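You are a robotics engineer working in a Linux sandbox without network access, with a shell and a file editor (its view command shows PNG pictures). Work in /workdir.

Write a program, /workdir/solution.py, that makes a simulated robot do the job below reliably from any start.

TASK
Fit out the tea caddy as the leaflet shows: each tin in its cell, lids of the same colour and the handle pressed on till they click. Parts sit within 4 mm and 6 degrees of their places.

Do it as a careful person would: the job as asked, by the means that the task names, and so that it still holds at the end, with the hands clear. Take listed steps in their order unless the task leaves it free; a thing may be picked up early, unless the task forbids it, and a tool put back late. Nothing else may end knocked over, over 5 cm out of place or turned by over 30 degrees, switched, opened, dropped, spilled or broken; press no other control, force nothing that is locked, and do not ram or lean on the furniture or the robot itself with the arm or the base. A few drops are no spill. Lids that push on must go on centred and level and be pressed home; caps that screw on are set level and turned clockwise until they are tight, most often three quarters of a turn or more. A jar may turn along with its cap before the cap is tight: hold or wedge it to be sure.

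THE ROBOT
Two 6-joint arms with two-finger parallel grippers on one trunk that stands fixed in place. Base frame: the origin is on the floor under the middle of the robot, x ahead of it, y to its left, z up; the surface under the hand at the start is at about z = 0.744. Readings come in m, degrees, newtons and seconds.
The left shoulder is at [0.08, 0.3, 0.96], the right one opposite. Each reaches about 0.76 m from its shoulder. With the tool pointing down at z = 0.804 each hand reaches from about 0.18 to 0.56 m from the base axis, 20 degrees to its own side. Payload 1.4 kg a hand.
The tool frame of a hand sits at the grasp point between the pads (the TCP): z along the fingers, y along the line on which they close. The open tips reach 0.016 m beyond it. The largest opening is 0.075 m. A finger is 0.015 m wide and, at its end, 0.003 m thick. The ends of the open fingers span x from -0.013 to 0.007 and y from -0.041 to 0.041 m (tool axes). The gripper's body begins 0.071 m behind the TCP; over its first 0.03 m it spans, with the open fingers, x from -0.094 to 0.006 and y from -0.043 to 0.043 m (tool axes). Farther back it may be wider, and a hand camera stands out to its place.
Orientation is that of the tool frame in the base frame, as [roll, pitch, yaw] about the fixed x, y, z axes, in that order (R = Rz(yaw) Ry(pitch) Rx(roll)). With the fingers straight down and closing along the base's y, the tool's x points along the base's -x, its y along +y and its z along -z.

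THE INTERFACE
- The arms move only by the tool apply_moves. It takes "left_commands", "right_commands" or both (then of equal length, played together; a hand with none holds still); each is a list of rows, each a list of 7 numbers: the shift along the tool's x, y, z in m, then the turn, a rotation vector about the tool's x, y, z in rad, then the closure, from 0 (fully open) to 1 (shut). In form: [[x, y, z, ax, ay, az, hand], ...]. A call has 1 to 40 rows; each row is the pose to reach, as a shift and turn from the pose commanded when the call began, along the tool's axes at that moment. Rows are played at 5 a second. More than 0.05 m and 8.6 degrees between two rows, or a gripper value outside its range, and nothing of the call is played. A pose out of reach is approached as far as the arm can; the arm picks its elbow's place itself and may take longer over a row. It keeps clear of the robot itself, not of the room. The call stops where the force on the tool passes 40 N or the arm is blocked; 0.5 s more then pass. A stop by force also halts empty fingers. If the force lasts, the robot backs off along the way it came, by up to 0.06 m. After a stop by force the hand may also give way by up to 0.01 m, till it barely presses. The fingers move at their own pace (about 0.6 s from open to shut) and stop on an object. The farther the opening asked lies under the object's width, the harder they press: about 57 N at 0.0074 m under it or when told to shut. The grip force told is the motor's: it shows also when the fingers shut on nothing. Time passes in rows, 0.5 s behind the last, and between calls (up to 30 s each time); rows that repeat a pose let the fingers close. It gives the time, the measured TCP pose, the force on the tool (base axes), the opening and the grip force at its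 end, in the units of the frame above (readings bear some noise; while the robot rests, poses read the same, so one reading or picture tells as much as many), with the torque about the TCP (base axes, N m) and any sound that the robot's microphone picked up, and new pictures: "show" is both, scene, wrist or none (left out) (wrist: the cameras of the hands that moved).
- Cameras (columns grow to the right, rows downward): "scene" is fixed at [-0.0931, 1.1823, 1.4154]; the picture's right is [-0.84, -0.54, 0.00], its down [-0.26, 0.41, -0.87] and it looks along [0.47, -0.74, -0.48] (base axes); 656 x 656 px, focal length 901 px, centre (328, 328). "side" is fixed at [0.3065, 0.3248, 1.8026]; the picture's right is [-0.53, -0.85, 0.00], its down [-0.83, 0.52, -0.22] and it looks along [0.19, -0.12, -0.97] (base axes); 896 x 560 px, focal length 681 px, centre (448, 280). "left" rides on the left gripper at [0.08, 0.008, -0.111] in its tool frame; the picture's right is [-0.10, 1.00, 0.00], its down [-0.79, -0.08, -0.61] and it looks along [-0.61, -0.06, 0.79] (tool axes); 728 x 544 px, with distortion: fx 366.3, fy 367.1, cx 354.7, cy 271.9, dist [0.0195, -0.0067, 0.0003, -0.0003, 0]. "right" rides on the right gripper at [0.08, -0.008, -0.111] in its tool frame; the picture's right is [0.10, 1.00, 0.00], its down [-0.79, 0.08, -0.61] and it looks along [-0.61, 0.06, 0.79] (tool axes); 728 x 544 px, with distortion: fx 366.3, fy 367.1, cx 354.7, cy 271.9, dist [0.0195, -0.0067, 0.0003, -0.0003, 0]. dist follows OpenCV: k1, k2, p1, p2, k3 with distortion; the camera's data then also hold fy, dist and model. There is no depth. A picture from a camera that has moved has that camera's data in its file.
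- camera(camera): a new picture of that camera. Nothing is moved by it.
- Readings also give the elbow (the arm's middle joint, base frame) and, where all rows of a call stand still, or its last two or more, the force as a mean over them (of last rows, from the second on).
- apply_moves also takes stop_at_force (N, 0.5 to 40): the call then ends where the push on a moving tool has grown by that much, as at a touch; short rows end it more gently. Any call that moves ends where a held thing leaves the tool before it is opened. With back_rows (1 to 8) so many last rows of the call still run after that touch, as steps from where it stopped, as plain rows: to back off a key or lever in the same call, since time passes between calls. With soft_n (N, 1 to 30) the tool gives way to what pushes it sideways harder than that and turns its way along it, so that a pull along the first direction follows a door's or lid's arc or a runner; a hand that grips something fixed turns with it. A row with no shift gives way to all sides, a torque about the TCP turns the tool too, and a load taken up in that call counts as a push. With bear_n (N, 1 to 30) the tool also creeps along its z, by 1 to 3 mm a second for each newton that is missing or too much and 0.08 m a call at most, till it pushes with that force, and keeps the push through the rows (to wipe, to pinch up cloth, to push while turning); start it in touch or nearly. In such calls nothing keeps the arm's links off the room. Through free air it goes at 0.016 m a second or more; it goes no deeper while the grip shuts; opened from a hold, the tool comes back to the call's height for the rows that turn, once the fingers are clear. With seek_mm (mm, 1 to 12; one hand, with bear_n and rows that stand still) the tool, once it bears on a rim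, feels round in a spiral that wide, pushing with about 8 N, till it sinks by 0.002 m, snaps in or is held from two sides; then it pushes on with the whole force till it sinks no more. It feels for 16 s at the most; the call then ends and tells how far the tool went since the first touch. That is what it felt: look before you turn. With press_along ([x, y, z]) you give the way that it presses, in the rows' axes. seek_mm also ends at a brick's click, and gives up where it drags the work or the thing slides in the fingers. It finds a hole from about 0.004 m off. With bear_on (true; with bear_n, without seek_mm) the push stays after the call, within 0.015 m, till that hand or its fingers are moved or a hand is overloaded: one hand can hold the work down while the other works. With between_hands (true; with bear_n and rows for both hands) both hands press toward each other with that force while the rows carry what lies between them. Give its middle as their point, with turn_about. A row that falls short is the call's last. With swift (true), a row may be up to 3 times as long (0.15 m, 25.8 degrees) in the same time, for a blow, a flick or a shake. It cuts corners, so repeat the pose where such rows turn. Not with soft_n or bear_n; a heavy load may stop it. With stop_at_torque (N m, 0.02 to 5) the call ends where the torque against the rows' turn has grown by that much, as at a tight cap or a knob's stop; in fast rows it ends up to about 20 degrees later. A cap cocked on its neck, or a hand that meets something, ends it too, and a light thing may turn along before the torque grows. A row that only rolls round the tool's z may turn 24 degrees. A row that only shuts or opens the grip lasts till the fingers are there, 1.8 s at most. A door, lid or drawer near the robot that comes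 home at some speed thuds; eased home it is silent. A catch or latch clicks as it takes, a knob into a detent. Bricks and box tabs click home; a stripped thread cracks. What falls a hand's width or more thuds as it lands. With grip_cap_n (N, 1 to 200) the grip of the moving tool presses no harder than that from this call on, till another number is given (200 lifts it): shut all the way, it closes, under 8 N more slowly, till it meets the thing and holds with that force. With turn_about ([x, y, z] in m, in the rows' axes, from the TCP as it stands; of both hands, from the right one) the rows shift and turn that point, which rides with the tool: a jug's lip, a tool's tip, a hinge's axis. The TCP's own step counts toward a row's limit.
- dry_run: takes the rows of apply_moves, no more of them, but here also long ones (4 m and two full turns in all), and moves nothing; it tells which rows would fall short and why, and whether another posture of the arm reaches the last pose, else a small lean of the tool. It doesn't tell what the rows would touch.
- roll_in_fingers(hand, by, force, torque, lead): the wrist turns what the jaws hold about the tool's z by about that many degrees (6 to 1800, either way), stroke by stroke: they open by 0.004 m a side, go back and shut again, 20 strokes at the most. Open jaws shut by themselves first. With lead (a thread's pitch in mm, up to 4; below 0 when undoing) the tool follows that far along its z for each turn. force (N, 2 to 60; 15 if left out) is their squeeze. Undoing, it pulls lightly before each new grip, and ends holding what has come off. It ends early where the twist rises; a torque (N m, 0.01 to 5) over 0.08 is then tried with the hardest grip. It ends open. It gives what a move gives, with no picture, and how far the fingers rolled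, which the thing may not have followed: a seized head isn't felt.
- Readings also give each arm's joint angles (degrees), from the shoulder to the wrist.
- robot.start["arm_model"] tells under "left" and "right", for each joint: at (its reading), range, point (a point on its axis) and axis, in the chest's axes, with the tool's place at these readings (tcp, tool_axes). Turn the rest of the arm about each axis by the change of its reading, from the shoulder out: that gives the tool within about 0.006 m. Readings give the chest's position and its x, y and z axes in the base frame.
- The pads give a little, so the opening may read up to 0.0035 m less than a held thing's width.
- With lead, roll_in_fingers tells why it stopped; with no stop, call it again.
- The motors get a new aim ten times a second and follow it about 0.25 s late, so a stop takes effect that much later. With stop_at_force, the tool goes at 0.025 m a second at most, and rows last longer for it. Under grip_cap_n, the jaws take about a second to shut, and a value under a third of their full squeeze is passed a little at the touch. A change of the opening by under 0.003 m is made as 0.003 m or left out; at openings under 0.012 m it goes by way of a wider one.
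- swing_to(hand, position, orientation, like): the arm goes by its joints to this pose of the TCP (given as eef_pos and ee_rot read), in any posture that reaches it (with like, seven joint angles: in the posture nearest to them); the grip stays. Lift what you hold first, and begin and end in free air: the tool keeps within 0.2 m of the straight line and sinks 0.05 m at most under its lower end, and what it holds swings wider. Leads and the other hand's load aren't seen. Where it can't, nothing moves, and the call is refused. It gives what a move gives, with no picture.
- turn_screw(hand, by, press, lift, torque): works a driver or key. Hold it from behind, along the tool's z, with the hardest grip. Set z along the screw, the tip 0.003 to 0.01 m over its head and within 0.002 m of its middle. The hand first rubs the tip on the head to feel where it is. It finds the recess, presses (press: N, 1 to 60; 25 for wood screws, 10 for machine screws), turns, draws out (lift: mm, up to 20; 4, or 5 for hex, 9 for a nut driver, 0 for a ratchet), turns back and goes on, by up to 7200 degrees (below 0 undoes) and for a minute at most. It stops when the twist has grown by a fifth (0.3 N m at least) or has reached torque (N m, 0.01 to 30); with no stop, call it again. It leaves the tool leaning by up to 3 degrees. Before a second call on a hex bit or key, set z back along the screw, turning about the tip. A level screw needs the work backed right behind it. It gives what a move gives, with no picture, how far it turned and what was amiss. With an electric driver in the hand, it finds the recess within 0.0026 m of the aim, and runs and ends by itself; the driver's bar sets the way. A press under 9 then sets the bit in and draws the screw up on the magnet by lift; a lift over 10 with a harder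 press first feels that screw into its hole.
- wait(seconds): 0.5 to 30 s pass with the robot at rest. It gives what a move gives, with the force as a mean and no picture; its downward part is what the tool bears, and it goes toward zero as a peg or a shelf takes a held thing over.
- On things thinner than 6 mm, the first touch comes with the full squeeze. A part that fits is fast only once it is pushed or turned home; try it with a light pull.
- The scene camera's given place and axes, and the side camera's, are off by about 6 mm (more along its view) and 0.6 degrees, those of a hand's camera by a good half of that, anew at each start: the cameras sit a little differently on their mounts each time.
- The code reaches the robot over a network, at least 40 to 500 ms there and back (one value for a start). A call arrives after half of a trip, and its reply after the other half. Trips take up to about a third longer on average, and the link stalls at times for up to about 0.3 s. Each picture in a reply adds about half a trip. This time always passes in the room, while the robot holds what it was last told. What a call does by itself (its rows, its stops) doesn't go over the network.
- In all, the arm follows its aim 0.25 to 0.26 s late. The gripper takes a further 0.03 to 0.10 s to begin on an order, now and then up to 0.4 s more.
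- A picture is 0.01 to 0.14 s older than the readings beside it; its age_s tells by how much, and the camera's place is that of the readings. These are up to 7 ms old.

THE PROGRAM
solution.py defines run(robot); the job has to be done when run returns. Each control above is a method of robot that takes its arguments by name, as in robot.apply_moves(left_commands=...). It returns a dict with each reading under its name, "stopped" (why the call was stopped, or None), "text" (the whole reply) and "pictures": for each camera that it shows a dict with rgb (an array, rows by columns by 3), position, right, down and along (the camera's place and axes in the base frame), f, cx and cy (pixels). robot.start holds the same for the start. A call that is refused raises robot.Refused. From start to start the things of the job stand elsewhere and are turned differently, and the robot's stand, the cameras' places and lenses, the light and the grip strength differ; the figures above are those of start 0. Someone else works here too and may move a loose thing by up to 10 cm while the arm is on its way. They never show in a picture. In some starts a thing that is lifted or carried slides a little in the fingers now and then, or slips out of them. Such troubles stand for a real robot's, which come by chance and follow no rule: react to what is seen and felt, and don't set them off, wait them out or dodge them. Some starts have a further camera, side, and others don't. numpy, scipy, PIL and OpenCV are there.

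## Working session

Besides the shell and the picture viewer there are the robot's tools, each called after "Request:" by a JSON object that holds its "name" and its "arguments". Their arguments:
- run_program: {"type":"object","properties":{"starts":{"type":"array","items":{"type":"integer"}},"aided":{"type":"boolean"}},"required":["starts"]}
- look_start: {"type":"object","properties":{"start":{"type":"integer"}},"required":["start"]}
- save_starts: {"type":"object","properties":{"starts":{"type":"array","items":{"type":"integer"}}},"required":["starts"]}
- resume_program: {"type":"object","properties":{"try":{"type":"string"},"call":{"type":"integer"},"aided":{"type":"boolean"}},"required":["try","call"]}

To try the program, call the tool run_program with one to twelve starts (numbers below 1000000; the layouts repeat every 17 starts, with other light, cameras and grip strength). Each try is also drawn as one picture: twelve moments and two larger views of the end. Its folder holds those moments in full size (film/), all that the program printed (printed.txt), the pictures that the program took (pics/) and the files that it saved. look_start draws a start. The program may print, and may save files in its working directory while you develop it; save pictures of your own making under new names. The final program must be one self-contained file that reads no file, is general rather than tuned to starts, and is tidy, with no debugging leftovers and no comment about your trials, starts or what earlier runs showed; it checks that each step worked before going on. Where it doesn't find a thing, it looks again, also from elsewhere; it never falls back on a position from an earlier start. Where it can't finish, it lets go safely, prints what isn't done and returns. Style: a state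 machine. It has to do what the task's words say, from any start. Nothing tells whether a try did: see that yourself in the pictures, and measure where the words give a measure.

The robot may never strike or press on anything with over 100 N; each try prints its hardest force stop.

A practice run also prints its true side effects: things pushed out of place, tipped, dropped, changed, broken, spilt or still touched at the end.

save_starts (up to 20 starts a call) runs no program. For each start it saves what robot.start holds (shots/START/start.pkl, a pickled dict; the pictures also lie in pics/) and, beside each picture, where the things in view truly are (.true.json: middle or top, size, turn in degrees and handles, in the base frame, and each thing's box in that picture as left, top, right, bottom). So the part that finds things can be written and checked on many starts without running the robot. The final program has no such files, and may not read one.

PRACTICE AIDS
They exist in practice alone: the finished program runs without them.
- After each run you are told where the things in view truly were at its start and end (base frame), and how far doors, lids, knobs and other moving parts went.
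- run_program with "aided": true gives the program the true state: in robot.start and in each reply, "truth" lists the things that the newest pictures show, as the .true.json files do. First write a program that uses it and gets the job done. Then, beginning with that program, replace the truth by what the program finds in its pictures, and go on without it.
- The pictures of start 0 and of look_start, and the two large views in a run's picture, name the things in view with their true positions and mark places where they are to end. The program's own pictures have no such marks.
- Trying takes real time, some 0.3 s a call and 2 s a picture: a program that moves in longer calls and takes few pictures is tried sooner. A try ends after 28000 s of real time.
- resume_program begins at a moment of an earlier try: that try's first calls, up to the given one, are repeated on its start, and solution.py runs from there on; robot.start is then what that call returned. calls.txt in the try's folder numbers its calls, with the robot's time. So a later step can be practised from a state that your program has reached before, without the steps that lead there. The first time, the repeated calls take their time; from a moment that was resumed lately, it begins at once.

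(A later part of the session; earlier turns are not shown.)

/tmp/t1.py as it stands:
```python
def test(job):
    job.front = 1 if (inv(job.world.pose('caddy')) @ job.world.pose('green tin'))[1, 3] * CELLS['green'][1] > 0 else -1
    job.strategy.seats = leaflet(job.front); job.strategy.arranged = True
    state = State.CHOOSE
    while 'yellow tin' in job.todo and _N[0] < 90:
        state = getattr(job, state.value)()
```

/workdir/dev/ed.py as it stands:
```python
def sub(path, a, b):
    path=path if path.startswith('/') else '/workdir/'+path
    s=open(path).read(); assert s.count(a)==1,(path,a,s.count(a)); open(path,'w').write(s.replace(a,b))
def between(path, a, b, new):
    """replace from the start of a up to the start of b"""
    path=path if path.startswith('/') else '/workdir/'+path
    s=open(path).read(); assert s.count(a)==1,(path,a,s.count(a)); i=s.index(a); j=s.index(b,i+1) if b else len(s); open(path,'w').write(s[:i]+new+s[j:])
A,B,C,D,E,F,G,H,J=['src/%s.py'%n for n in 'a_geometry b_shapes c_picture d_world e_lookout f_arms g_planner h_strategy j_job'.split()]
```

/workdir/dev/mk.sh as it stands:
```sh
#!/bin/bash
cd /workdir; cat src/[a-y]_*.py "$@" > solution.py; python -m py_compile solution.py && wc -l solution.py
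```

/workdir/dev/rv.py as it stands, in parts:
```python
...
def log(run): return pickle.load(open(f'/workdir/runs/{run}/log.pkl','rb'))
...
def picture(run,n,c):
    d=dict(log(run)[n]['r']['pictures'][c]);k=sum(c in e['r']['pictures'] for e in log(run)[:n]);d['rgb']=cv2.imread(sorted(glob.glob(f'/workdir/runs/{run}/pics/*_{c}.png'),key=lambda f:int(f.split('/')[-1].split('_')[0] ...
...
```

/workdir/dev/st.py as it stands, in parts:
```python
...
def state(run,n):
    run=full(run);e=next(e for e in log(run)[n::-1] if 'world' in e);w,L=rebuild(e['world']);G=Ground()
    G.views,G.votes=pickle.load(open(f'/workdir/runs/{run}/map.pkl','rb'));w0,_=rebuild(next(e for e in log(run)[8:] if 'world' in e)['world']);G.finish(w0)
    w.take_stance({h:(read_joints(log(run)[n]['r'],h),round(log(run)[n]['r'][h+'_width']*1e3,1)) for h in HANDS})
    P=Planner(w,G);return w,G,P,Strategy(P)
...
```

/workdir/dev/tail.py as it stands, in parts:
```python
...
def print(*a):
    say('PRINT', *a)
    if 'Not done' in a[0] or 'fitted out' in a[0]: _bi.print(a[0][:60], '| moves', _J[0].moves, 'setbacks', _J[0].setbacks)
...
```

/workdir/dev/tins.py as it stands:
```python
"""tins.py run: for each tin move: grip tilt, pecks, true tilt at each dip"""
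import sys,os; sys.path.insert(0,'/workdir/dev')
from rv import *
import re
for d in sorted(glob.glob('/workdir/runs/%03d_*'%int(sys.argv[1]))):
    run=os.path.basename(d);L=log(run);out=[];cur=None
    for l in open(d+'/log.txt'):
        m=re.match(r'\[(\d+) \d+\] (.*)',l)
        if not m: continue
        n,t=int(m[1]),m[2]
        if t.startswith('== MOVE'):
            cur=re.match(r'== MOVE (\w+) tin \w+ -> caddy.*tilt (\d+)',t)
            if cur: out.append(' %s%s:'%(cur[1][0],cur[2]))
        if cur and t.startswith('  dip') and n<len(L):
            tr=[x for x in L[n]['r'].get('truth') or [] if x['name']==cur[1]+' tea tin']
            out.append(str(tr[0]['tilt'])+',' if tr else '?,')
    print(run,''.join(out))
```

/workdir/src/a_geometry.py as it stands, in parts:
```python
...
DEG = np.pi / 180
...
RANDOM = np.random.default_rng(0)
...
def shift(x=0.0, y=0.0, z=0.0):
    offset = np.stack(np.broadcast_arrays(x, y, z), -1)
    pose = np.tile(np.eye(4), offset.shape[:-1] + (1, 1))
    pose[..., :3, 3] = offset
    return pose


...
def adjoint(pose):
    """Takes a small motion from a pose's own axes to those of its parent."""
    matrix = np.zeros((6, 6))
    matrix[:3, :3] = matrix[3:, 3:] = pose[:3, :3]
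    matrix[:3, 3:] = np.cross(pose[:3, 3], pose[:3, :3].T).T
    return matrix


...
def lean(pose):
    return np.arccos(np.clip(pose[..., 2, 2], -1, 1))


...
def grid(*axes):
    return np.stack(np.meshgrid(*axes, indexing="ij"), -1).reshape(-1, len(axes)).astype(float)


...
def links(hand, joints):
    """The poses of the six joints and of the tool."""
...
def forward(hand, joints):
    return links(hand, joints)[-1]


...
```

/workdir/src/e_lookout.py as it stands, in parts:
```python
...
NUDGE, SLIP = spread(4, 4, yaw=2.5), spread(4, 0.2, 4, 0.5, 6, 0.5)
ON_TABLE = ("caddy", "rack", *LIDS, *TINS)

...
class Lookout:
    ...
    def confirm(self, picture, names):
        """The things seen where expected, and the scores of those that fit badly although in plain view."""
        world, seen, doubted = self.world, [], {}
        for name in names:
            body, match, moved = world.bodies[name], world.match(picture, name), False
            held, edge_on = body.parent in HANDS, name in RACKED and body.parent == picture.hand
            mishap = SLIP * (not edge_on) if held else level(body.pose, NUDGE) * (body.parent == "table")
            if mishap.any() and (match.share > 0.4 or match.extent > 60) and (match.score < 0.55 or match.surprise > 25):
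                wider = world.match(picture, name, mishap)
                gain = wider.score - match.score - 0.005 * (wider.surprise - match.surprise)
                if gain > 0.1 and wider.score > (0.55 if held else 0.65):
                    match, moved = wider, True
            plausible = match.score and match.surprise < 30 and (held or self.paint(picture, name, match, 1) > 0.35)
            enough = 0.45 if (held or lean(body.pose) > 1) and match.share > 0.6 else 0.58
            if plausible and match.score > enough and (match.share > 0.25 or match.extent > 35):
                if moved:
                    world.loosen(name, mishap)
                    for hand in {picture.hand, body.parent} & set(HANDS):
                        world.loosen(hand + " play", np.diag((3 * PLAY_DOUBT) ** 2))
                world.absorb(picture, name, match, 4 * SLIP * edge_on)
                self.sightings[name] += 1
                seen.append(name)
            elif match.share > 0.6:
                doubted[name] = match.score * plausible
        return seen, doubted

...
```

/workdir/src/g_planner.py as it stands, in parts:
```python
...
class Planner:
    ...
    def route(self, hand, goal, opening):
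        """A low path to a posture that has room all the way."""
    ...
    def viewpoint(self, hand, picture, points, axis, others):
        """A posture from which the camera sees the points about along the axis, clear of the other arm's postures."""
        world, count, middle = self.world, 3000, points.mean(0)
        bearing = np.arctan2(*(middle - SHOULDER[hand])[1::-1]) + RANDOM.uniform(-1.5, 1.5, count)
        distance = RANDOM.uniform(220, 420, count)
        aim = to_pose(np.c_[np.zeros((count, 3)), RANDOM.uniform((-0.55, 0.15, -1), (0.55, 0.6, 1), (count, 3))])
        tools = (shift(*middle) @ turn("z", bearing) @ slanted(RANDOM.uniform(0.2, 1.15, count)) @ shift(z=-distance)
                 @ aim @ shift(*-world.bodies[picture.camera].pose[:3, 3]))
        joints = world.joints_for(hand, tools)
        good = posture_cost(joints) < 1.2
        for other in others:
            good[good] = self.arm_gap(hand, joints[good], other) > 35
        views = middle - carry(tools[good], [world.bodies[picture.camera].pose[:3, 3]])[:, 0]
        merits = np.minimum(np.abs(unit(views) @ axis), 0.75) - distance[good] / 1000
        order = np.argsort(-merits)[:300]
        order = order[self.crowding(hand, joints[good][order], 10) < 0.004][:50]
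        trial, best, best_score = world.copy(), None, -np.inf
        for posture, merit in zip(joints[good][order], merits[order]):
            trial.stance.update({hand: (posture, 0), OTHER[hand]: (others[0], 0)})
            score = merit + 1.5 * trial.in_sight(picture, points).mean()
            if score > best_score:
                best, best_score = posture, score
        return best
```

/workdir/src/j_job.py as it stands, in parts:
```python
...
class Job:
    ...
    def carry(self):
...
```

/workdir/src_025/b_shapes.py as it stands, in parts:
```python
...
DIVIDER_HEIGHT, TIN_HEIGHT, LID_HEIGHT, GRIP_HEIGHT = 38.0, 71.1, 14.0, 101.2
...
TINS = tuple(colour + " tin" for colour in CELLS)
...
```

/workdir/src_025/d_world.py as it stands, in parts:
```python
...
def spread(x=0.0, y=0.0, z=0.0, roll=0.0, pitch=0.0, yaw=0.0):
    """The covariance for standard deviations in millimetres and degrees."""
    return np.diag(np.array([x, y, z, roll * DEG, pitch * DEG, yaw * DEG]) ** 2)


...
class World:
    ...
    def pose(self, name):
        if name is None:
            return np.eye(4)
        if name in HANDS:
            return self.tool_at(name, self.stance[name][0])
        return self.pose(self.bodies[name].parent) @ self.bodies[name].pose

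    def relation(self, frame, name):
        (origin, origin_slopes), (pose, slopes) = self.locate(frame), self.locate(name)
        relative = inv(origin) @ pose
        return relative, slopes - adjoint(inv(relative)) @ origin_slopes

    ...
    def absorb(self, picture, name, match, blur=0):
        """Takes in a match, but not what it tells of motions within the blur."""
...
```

```bash
cd /workdir; export OMP_NUM_THREADS=1; ls runs/026_start0/pics | head -8; python dev/zv.py 26_0:15:r::0 26_0:15:r 26_0:18:r::0 26_0:37:r::0; python - <<'E'
import sys; sys.path.insert(0,'/workdir/dev')
from rv import *
for e in log('026_start0')[10:40]:
    for t in e['r'].get('truth') or []:
        if t['name']=='yellow tea tin': print(e['n'],(np.array(t['centre'])*1e3).round().astype(int),t['tilt'],t.get('foot_top_z')[0], round(lean(e['poses']['yellow tin'])/DEG),end='; ')
E
```

```text
279_left.json
279_left.png
279_right.json
279_right.png
282_left.json
282_left.png
282_right.json
282_right.png
26_0:15:r::0 15 0.00/0.00/0; 26_0:15:r 15 0.00/0.00/0; 26_0:18:r::0 18 0.00/0.00/0; 26_0:37:r::0 37 0.00/0.00/0; 10 [626 323 769] 90 0.741 90; 11 [626 323 769] 91 0.741 90; 12 [624 322 813] 91 0.785 90; 13 [552 128 833] 2 0.796 1; 14 [553 127 833] 2 0.796 1; 15 [553 127 833] 2 0.796 4; 16 [554 130 824] 7 0.786 0; 17 [555 128 826] 7 0.788 1; 18 [555 128 826] 7 0.788 1; 19 [554 129 822] 7 0.783 0; 20 [554 129 822] 7 0.783 0; 21 [554 129 822] 7 0.783 0; 22 [554 129 822] 7 0.783 1; 23 [555 129 822] 7 0.783 1; 24 [555 129 822] 7 0.783 2; 25 [554 130 824] 7 0.786 2; 26 [555 125 829] 7 0.79 2; 27 [555 127 828] 7 0.789 2; 28 [555 127 828] 7 0.789 2; 29 [554 128 822] 7 0.784 2; 30 [554 128 822] 7 0.784 2; 31 [553 128 822] 7 0.784 2; 32 [553 128 822] 7 0.784 2; 33 [553 128 822] 7 0.784 2; 34 [554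 128 822] 7 0.784 3; 35 [552 129 824] 7 0.786 3; 36 [555 126 826] 10 0.787 0; 37 [556 125 827] 10 0.787 0; 38 [554 126 822] 10 0.783 1; 39 [554 126 822] 10 0.783 1; 
```

View /workdir/v/a.png

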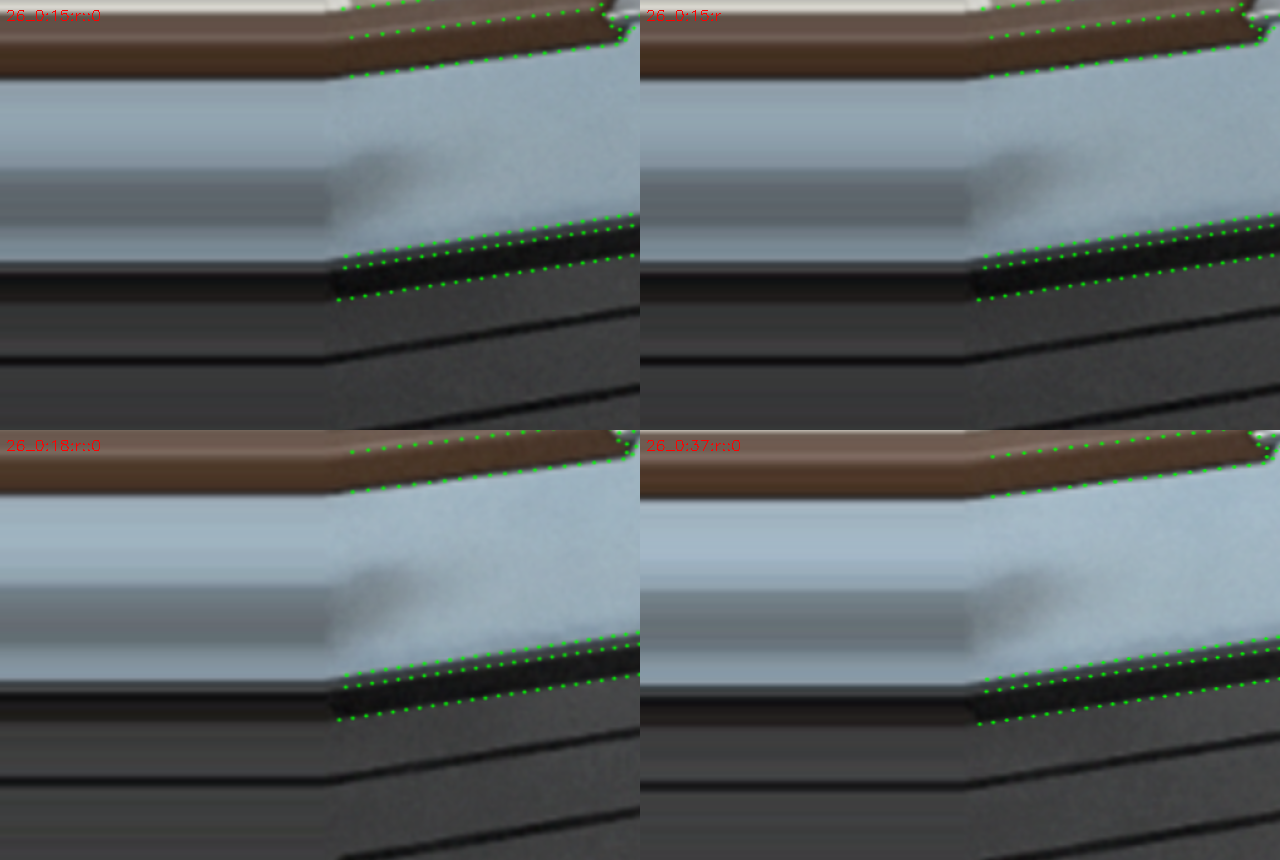

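```bash
cd /workdir; export OMP_NUM_THREADS=1; cat dev/st.py; python - <<'E'
import sys; sys.path.insert(0,'/workdir/dev')
from rv import *
for e in log('026_start0')[12:16]: print(e['n'],e['by'],list(e['kw']),[len(v) for v in e['kw'].values()], e['poses']['right'][:3,3].round())
E
python dev/rv.py 26_0:15:r:0 26_0:15:l:0
```

```text
"""helpers: strategy/planner from a logged world; top view drawing"""
import sys; sys.path.insert(0,'/workdir/dev')
from rv import *
def state(run,n):
    run=full(run);e=next(e for e in log(run)[n::-1] if 'world' in e);w,L=rebuild(e['world']);G=Ground()
    G.views,G.votes=pickle.load(open(f'/workdir/runs/{run}/map.pkl','rb'));w0,_=rebuild(next(e for e in log(run)[8:] if 'world' in e)['world']);G.finish(w0)
    w.take_stance({h:(read_joints(log(run)[n]['r'],h),round(log(run)[n]['r'][h+'_width']*1e3,1)) for h in HANDS})
    P=Planner(w,G);return w,G,P,Strategy(P)
def top(w,G,z=0.9):
    im=np.full((int(700*z),int(1100*z),3),255,np.uint8);px=lambda p:np.c_[(550-p[:,1])*z,(900-p[:,0])*z].astype(np.int32)
    for c,r,h in zip(px(G.cells),G.reaches.ravel(),G.heights.ravel()):
        if r or h: cv2.circle(im,tuple(c),4,(200,200,255) if h else (225,225,225),-1)
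    col=dict(green=(0,160,0),red=(0,0,220),yellow=(0,200,220),blue=(220,80,0),orange=(0,130,255),purple=(160,0,160))
    for n in SHAPES:
        if n in w.bodies:
            pts=px(carry(w.pose(n),np.vstack(SHAPES[n].solids)));cv2.drawContours(im,[cv2.convexHull(pts)],0,col.get(n.split()[0],(0,0,0)),-1 if 'tin' in n else 2)
    return im
12 go ['left_commands'] [10] [ 250. -374.  990.]
13 travel ['left_commands'] [40] [ 250. -374.  990.]
14 travel ['left_commands'] [1] [ 250. -374.  990.]
15 look ['right_commands', 'left_commands', 'show'] [1, 1, 5] [ 250. -374.  990.]
26_0:15:r:0 ra .87/.76/0/1.0; ha .82/.53/2/1.0
26_0:15:l:0 ca .81/.47/15/1.0; ra .63/.18/14/1.0; puli .50/.36/2/1.0; grti .78/.86/16/1.0; reti .73/.79/12/1.0; yeti .78/.96/2/1.0; lodi .74/.21/6/1.0; fishdi .54/.44/13/1.0; ha .50/.37/14/1.0
```

View /workdir/v/a.png

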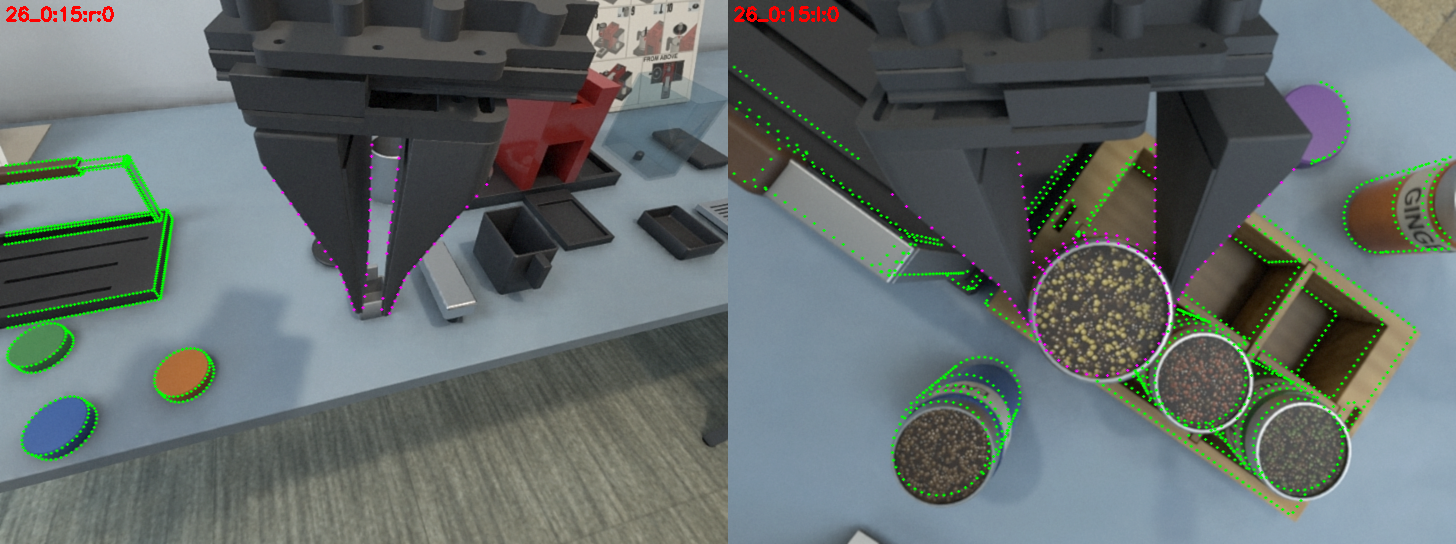

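```bash
cd /workdir; export OMP_NUM_THREADS=1; cp runs/025_start0/map.pkl runs/026_start0/; python - <<'E'
import sys; sys.path.insert(0,'/workdir/dev')
from st import *
w,G,P,S=state('25_0',246)
p=picture('025_start0',236,'right')
T=w.pose('yellow tin'); foot=grid(np.linspace(-1.05,1.05,9)*25,(-30,30),(1,25)); pts=carry(T@shift(z=-10),foot)
print(w.stance['left'][0]/DEG, [l[:3,3].round() for l in links('left',w.stance['left'][0])])
for k in range(4):
    v=P.viewpoint('right',p,pts,T[:3,1],[w.stance['left'][0]]*2)
    print(v is not None and (v/DEG, forward('right',v)[:3,3]))
    if v is not None:
        try: print(len(P.route('right',v,8)))
        except Exception as e: print(e)
E
```

```text
[-35.95  52.61 -18.16  46.73 -38.88  97.7 ] [array([ 60., 300., 960.]), array([ 76., 288., 960.]), array([ 246.,  165., 1120.]), array([ 437.,   27., 1031.]), array([446.,  20., 958.]), array([446.,  20., 958.]), array([545., 119., 858.])]
(array([  9.64,  40.82, -24.56,  45.38, -52.17, -93.45]), array([ 581.79, -105.51,  964.65]))
81
(array([ 23.34,   2.97,  30.67,  29.52, -38.41, -93.46]), array([379.64, -87.06, 932.46]))
66
(array([  8.86,  42.74, -30.85,  48.98, -25.59,   0.86]), array([ 564.36, -148.1 ,  945.32]))
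36
False
```

```bash
cd /workdir; export OMP_NUM_THREADS=1; cd dev; python - <<'E'
from ed import *
sub(G,"world, count, middle = self.world, 3000, points.mean(0)","world, count, middle = self.world, 10000, points.mean(0)")
sub(G,"distance = RANDOM.uniform(220, 420, count)","distance = RANDOM.uniform(220, 470, count)")
sub(G,"order = np.argsort(-merits)[:300]","order = np.argsort(-merits)[:600]")
E
cd ..; dev/mk.sh dev/tail.py; cat dev/lib.py | head -12; python - <<'E'
import sys; sys.path.insert(0,'/workdir/dev')
from st import *
import lib
w,G,P,S=state('25_0',246)
p=picture('025_start0',236,'right')
T=w.pose('yellow tin'); foot=grid(np.linspace(-1.05,1.05,9)*25,(-30,30),(1,25)); pts=carry(T@shift(z=-10),foot)
oc=P.crowding
def cr(h,j,*a): r=oc(h,j,*a); print(len(j),(r<.004).sum(),end=' '); return r
P.crowding=cr
for k in range(4):
    t=time.time();v=P.viewpoint('right',p,pts,T[:3,1],[w.stance['left'][0]]*2)
    print(v is not None and (v/DEG, forward('right',v)[:3,3]),time.time()-t)
E
```

```text
2276 solution.py
import glob,sys,pickle,time
sys.path.insert(0,'/workdir/dev')
import util
from util import things,mont
for _f in sorted(glob.glob('/workdir/src/[a-y]_*.py')): exec(compile(open(_f).read(),_f,'exec'))
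np.set_printoptions(precision=2,suppress=True,linewidth=200)
def stance_of(r): return {h:(read_joints(r,h),r[h+'_width']*1e3) for h in HANDS}
def load(path,tags=None):
    out=[];truth={}
    for k,(tag,qc,r) in enumerate(pickle.load(open(path+'/log.pkl','rb'))):
        for t in r.get('truth') or []: truth.setdefault((t['name'],) if 'short' not in t['name'] else (t['name'],tuple(np.round(t['centre'],2))),t)
        if tags and tag not in tags or 'left_width' not in r: continue
47 47 (array([ 10.37,  38.69, -25.87,  42.93, -31.82, -33.  ]), array([ 574.15, -137.46,  961.01])) 0.14521408081054688
39 39 (array([ 14.5 ,  47.21, -42.1 ,  43.92, -26.38, -20.71]), array([609.19, -96.  , 976.68])) 0.10337209701538086
45 45 (array([  11.79,   19.05,    9.77,   45.19,  -28.34, -104.87]), array([ 469.38, -172.11,  915.88])) 0.11958050727844238
28 28 (array([ 10.89,  38.25, -23.83,  35.  , -35.44, -59.26]), array([ 606.49, -128.08,  974.01])) 0.08272719383239746
```

```bash
cd /workdir; export OMP_NUM_THREADS=1; cd dev; python - <<'E'
from ed import *
sub(G,"self.world, 10000,","self.world, 30000,")
sub(G,'''        views = middle - carry(''','''        good &= np.cumsum(good) <= 400
        views = middle - carry(''')
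sub(G,"order = np.argsort(-merits)[:600]","order = np.argsort(-merits)")
sub(E,"world.absorb(picture, name, match, 4 * SLIP * edge_on)","world.absorb(picture, name, match, 4 * SLIP * edge_on + END_ON * end_on)")
sub(E,'''            mishap = SLIP * (not''','''            end_on = held and name in TINS and norm(world.relation(name, picture.camera)[0][:2, 3]) < 40
            mishap = SLIP * (not''')
sub(E,'''ON_TABLE = (''','''END_ON = adjoint(shift(z=TIN_HEIGHT)) @ spread(pitch=20) @ adjoint(shift(z=TIN_HEIGHT)).T
ON_TABLE = (''')
sub(E,'''        """The things seen where expected, and the scores of those that fit badly although in plain view."""''','''        """The things seen where expected, and the scores of those that fit badly although in plain view.

        A plate that is seen edge-on tells little of its pose, and a tin that is seen end-on nothing of its lean.
        """''')
E
cd ..; grep -n "^def adjoint" -A8 src/a_geometry.py; dev/mk.sh dev/tail.py && python dev/fake.py 33 2>&1 | tail -3;  python dev/res.py 25_0 236 /tmp/t1.py
```

```text
66:def adjoint(pose):
67-    """Takes a small motion from a pose's own axes to those of its parent."""
68-    matrix = np.zeros((6, 6))
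69-    matrix[:3, :3] = matrix[3:, 3:] = pose[:3, :3]
70-    matrix[:3, 3:] = np.cross(pose[:3, 3], pose[:3, :3].T).T
71-    return matrix
72-
73-
74-def unit(vectors):
2282 solution.py
The caddy is fitted out. | moves 17 setbacks 0
[276 593] == MOVE yellow lid right -> yellow tin cost 7.7 tilt 44 from [ 665. -110.] to [500.  67.]
[352 758] PRINT The caddy is fitted out.
2303 solution.py
```

Request:
{"name": "resume_program", "arguments": {"try": "025_start0", "call": 236, "aided": true}}

```text
start 0: the program ran to its end; ended at 612 s after 32 calls; force stops 0; side effects: none; picture: runs/027_start0/film.png
truly, at the start (base frame, m): tea caddy middle [0.527, 0.186, 0.766], turned -84.0 degrees; long divider middle [0.655, -0.04, 0.768], turned -87.0 degrees; short divider middle [0.575, -0.044, 0.768], turned -87.0 degrees; short divider middle [0.615, -0.042, 0.768], turned -87.0 degrees; green tea tin middle [0.339, 0.387, 0.779], turned -168.0 degrees; red tea tin middle [0.451, 0.381, 0.779], turned 99.0 degrees; yellow tea tin middle [0.641, 0.268, 0.779], turned -166.0 degrees; blue tea tin middle [0.653, 0.123, 0.779], turned 71.0 degrees; orange tea tin middle [0.385, 0.247, 0.779], turned 168.0 degrees; purple tea tin middle [0.548, 0.367, 0.779], turned 20.0 degrees; green tin lid middle [0.42, -0.048, 0.751], turned 166.0 degrees; red tin lid middle [0.346, 0.524, 0.751], turned -77.0 degrees; yellow tin lid middle [0.392, 0.08, 0.751], turned 52.0 degrees; blue tin lid middle [0.473, -0.18, 0.751], turned 81.0 degrees; orange tin lid middle [0.362, -0.2, 0.751], turned 71.0 degrees; purple tin lid middle [0.378, 0.165, 0.751], turned 25.0 degrees
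truly, at the end (base frame, m): tea caddy middle [0.522, 0.187, 0.766], turned -84.0 degrees; long divider middle [0.521, 0.187, 0.769], turned -84.0 degrees; short divider middle [0.525, 0.157, 0.769], turned 6.0 degrees; short divider middle [0.518, 0.217, 0.769], turned 6.0 degrees; green tea tin middle [0.543, 0.249, 0.785], turned -91.0 degrees; red tea tin middle [0.549, 0.191, 0.785], turned 55.0 degrees; yellow tea tin middle [0.555, 0.129, 0.785], turned 143.0 degrees; blue tea tin middle [0.653, 0.123, 0.779], turned 71.0 degrees; orange tea tin middle [0.385, 0.247, 0.779], turned 168.0 degrees; purple tea tin middle [0.424, 0.479, 0.779], turned 54.0 degrees; green tin lid middle [0.42, -0.048, 0.751], turned 166.0 degrees; red tin lid middle [0.346, 0.524, 0.751], turned -77.0 degrees; yellow tin lid middle [0.392, 0.08, 0.751], turned 52.0 degrees; blue tin lid middle [0.328, -0.098, 0.751], turned 92.0 degrees; orange tin lid middle [0.362, -0.2, 0.751], turned 71.0 degrees; purple tin lid middle [0.378, 0.165, 0.751], turned 25.0 degrees
```

```bash
cd /workdir; export OMP_NUM_THREADS=1; grep -v "  go\|  push" runs/027_start0/log.txt | cut -c1-130 | head -40; python dev/tins.py 27
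```

```text
[3 547]   look lr ca ra grL reL blL orL puT ha 8 
[3 547] == MOVE yellow tin left -> caddy cost 4.3 tilt 40 from [635. 290.] to [556. 132.]
[3 547] REACH
[6 552]   look l ca yeT 6 
[6 552] GRIP
[8 558]   settle 2 2 [-0.  -0.6 -1.4 -0.3  0.1  0.1]
[10 563]   settle 1 1.50 [ 1.  -0.   0.5 -0.2 -0.1  0.2]
[11 565]   fingers 46 49.10 22.50
[11 565] LIFT
[12 568] CARRY
[16 582]   look rl ca ra yeT 10 [ 5.8  0.8 47.5] lean [-0.6  0.1]
[16 582] ENTER
[17 585]   settle 1 3 [ 1.9 -0.5  0.5  0.3 -0.1 -0.1]
[18 588]   settle 1 1.00 [-0.3 -0.6 -2.   0.3  0.1 -0.1]
[19 588]   look rl ca ra yeT 10 [-0.8 -0.6 39.8] lean [-0.5 -0.1]
[20 592]   settle 1 1.00 [-2.9  0.8 -6.2  0.3  0.5  0. ]
[21 592]   look rl ca ra yeT 10 [ 0.5  2.7 44.1] lean [-0.6 -1. ]
[21 592]   settle 0 1.00 [-3.   0.8 -6.1  0.4  0.4 -0. ]
[22 595]   dip [ 1.  -1.8 31.5] lean [-0.8  0.5]
[23 596]   look rl ca ra yeT 10 [ 1.1 -1.9 31.5] lean [-0.9  0.5]
[23 596] LOWER
[25 599]   look rl ca ra yeT 9 [ 1.2 -2.4 15.9] lean [-1.   0.2]
[27 602]   look rl ca ra yeT 9 [2.1 0.6 2.3] lean [-0.8 -0.3]
[27 602] PRESS
[28 606] RELEASE
[30 608]   fingers 55 54.80 0.10
[31 611] CHECK
[32 612]   look lr ca ra yeT 11 [2.8 0.2 0.3] lean [ 0.1 -0. ]
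027_start0  y40:1,
```

```bash
cd /workdir; export OMP_NUM_THREADS=1; rm -rf src_028; cp -r src src_028; dev/mk.sh dev/tail.py && python dev/fake.py 33 2>&1 | tail -1
```

```text
2282 solution.py
[352 758] PRINT The caddy is fitted out.
```

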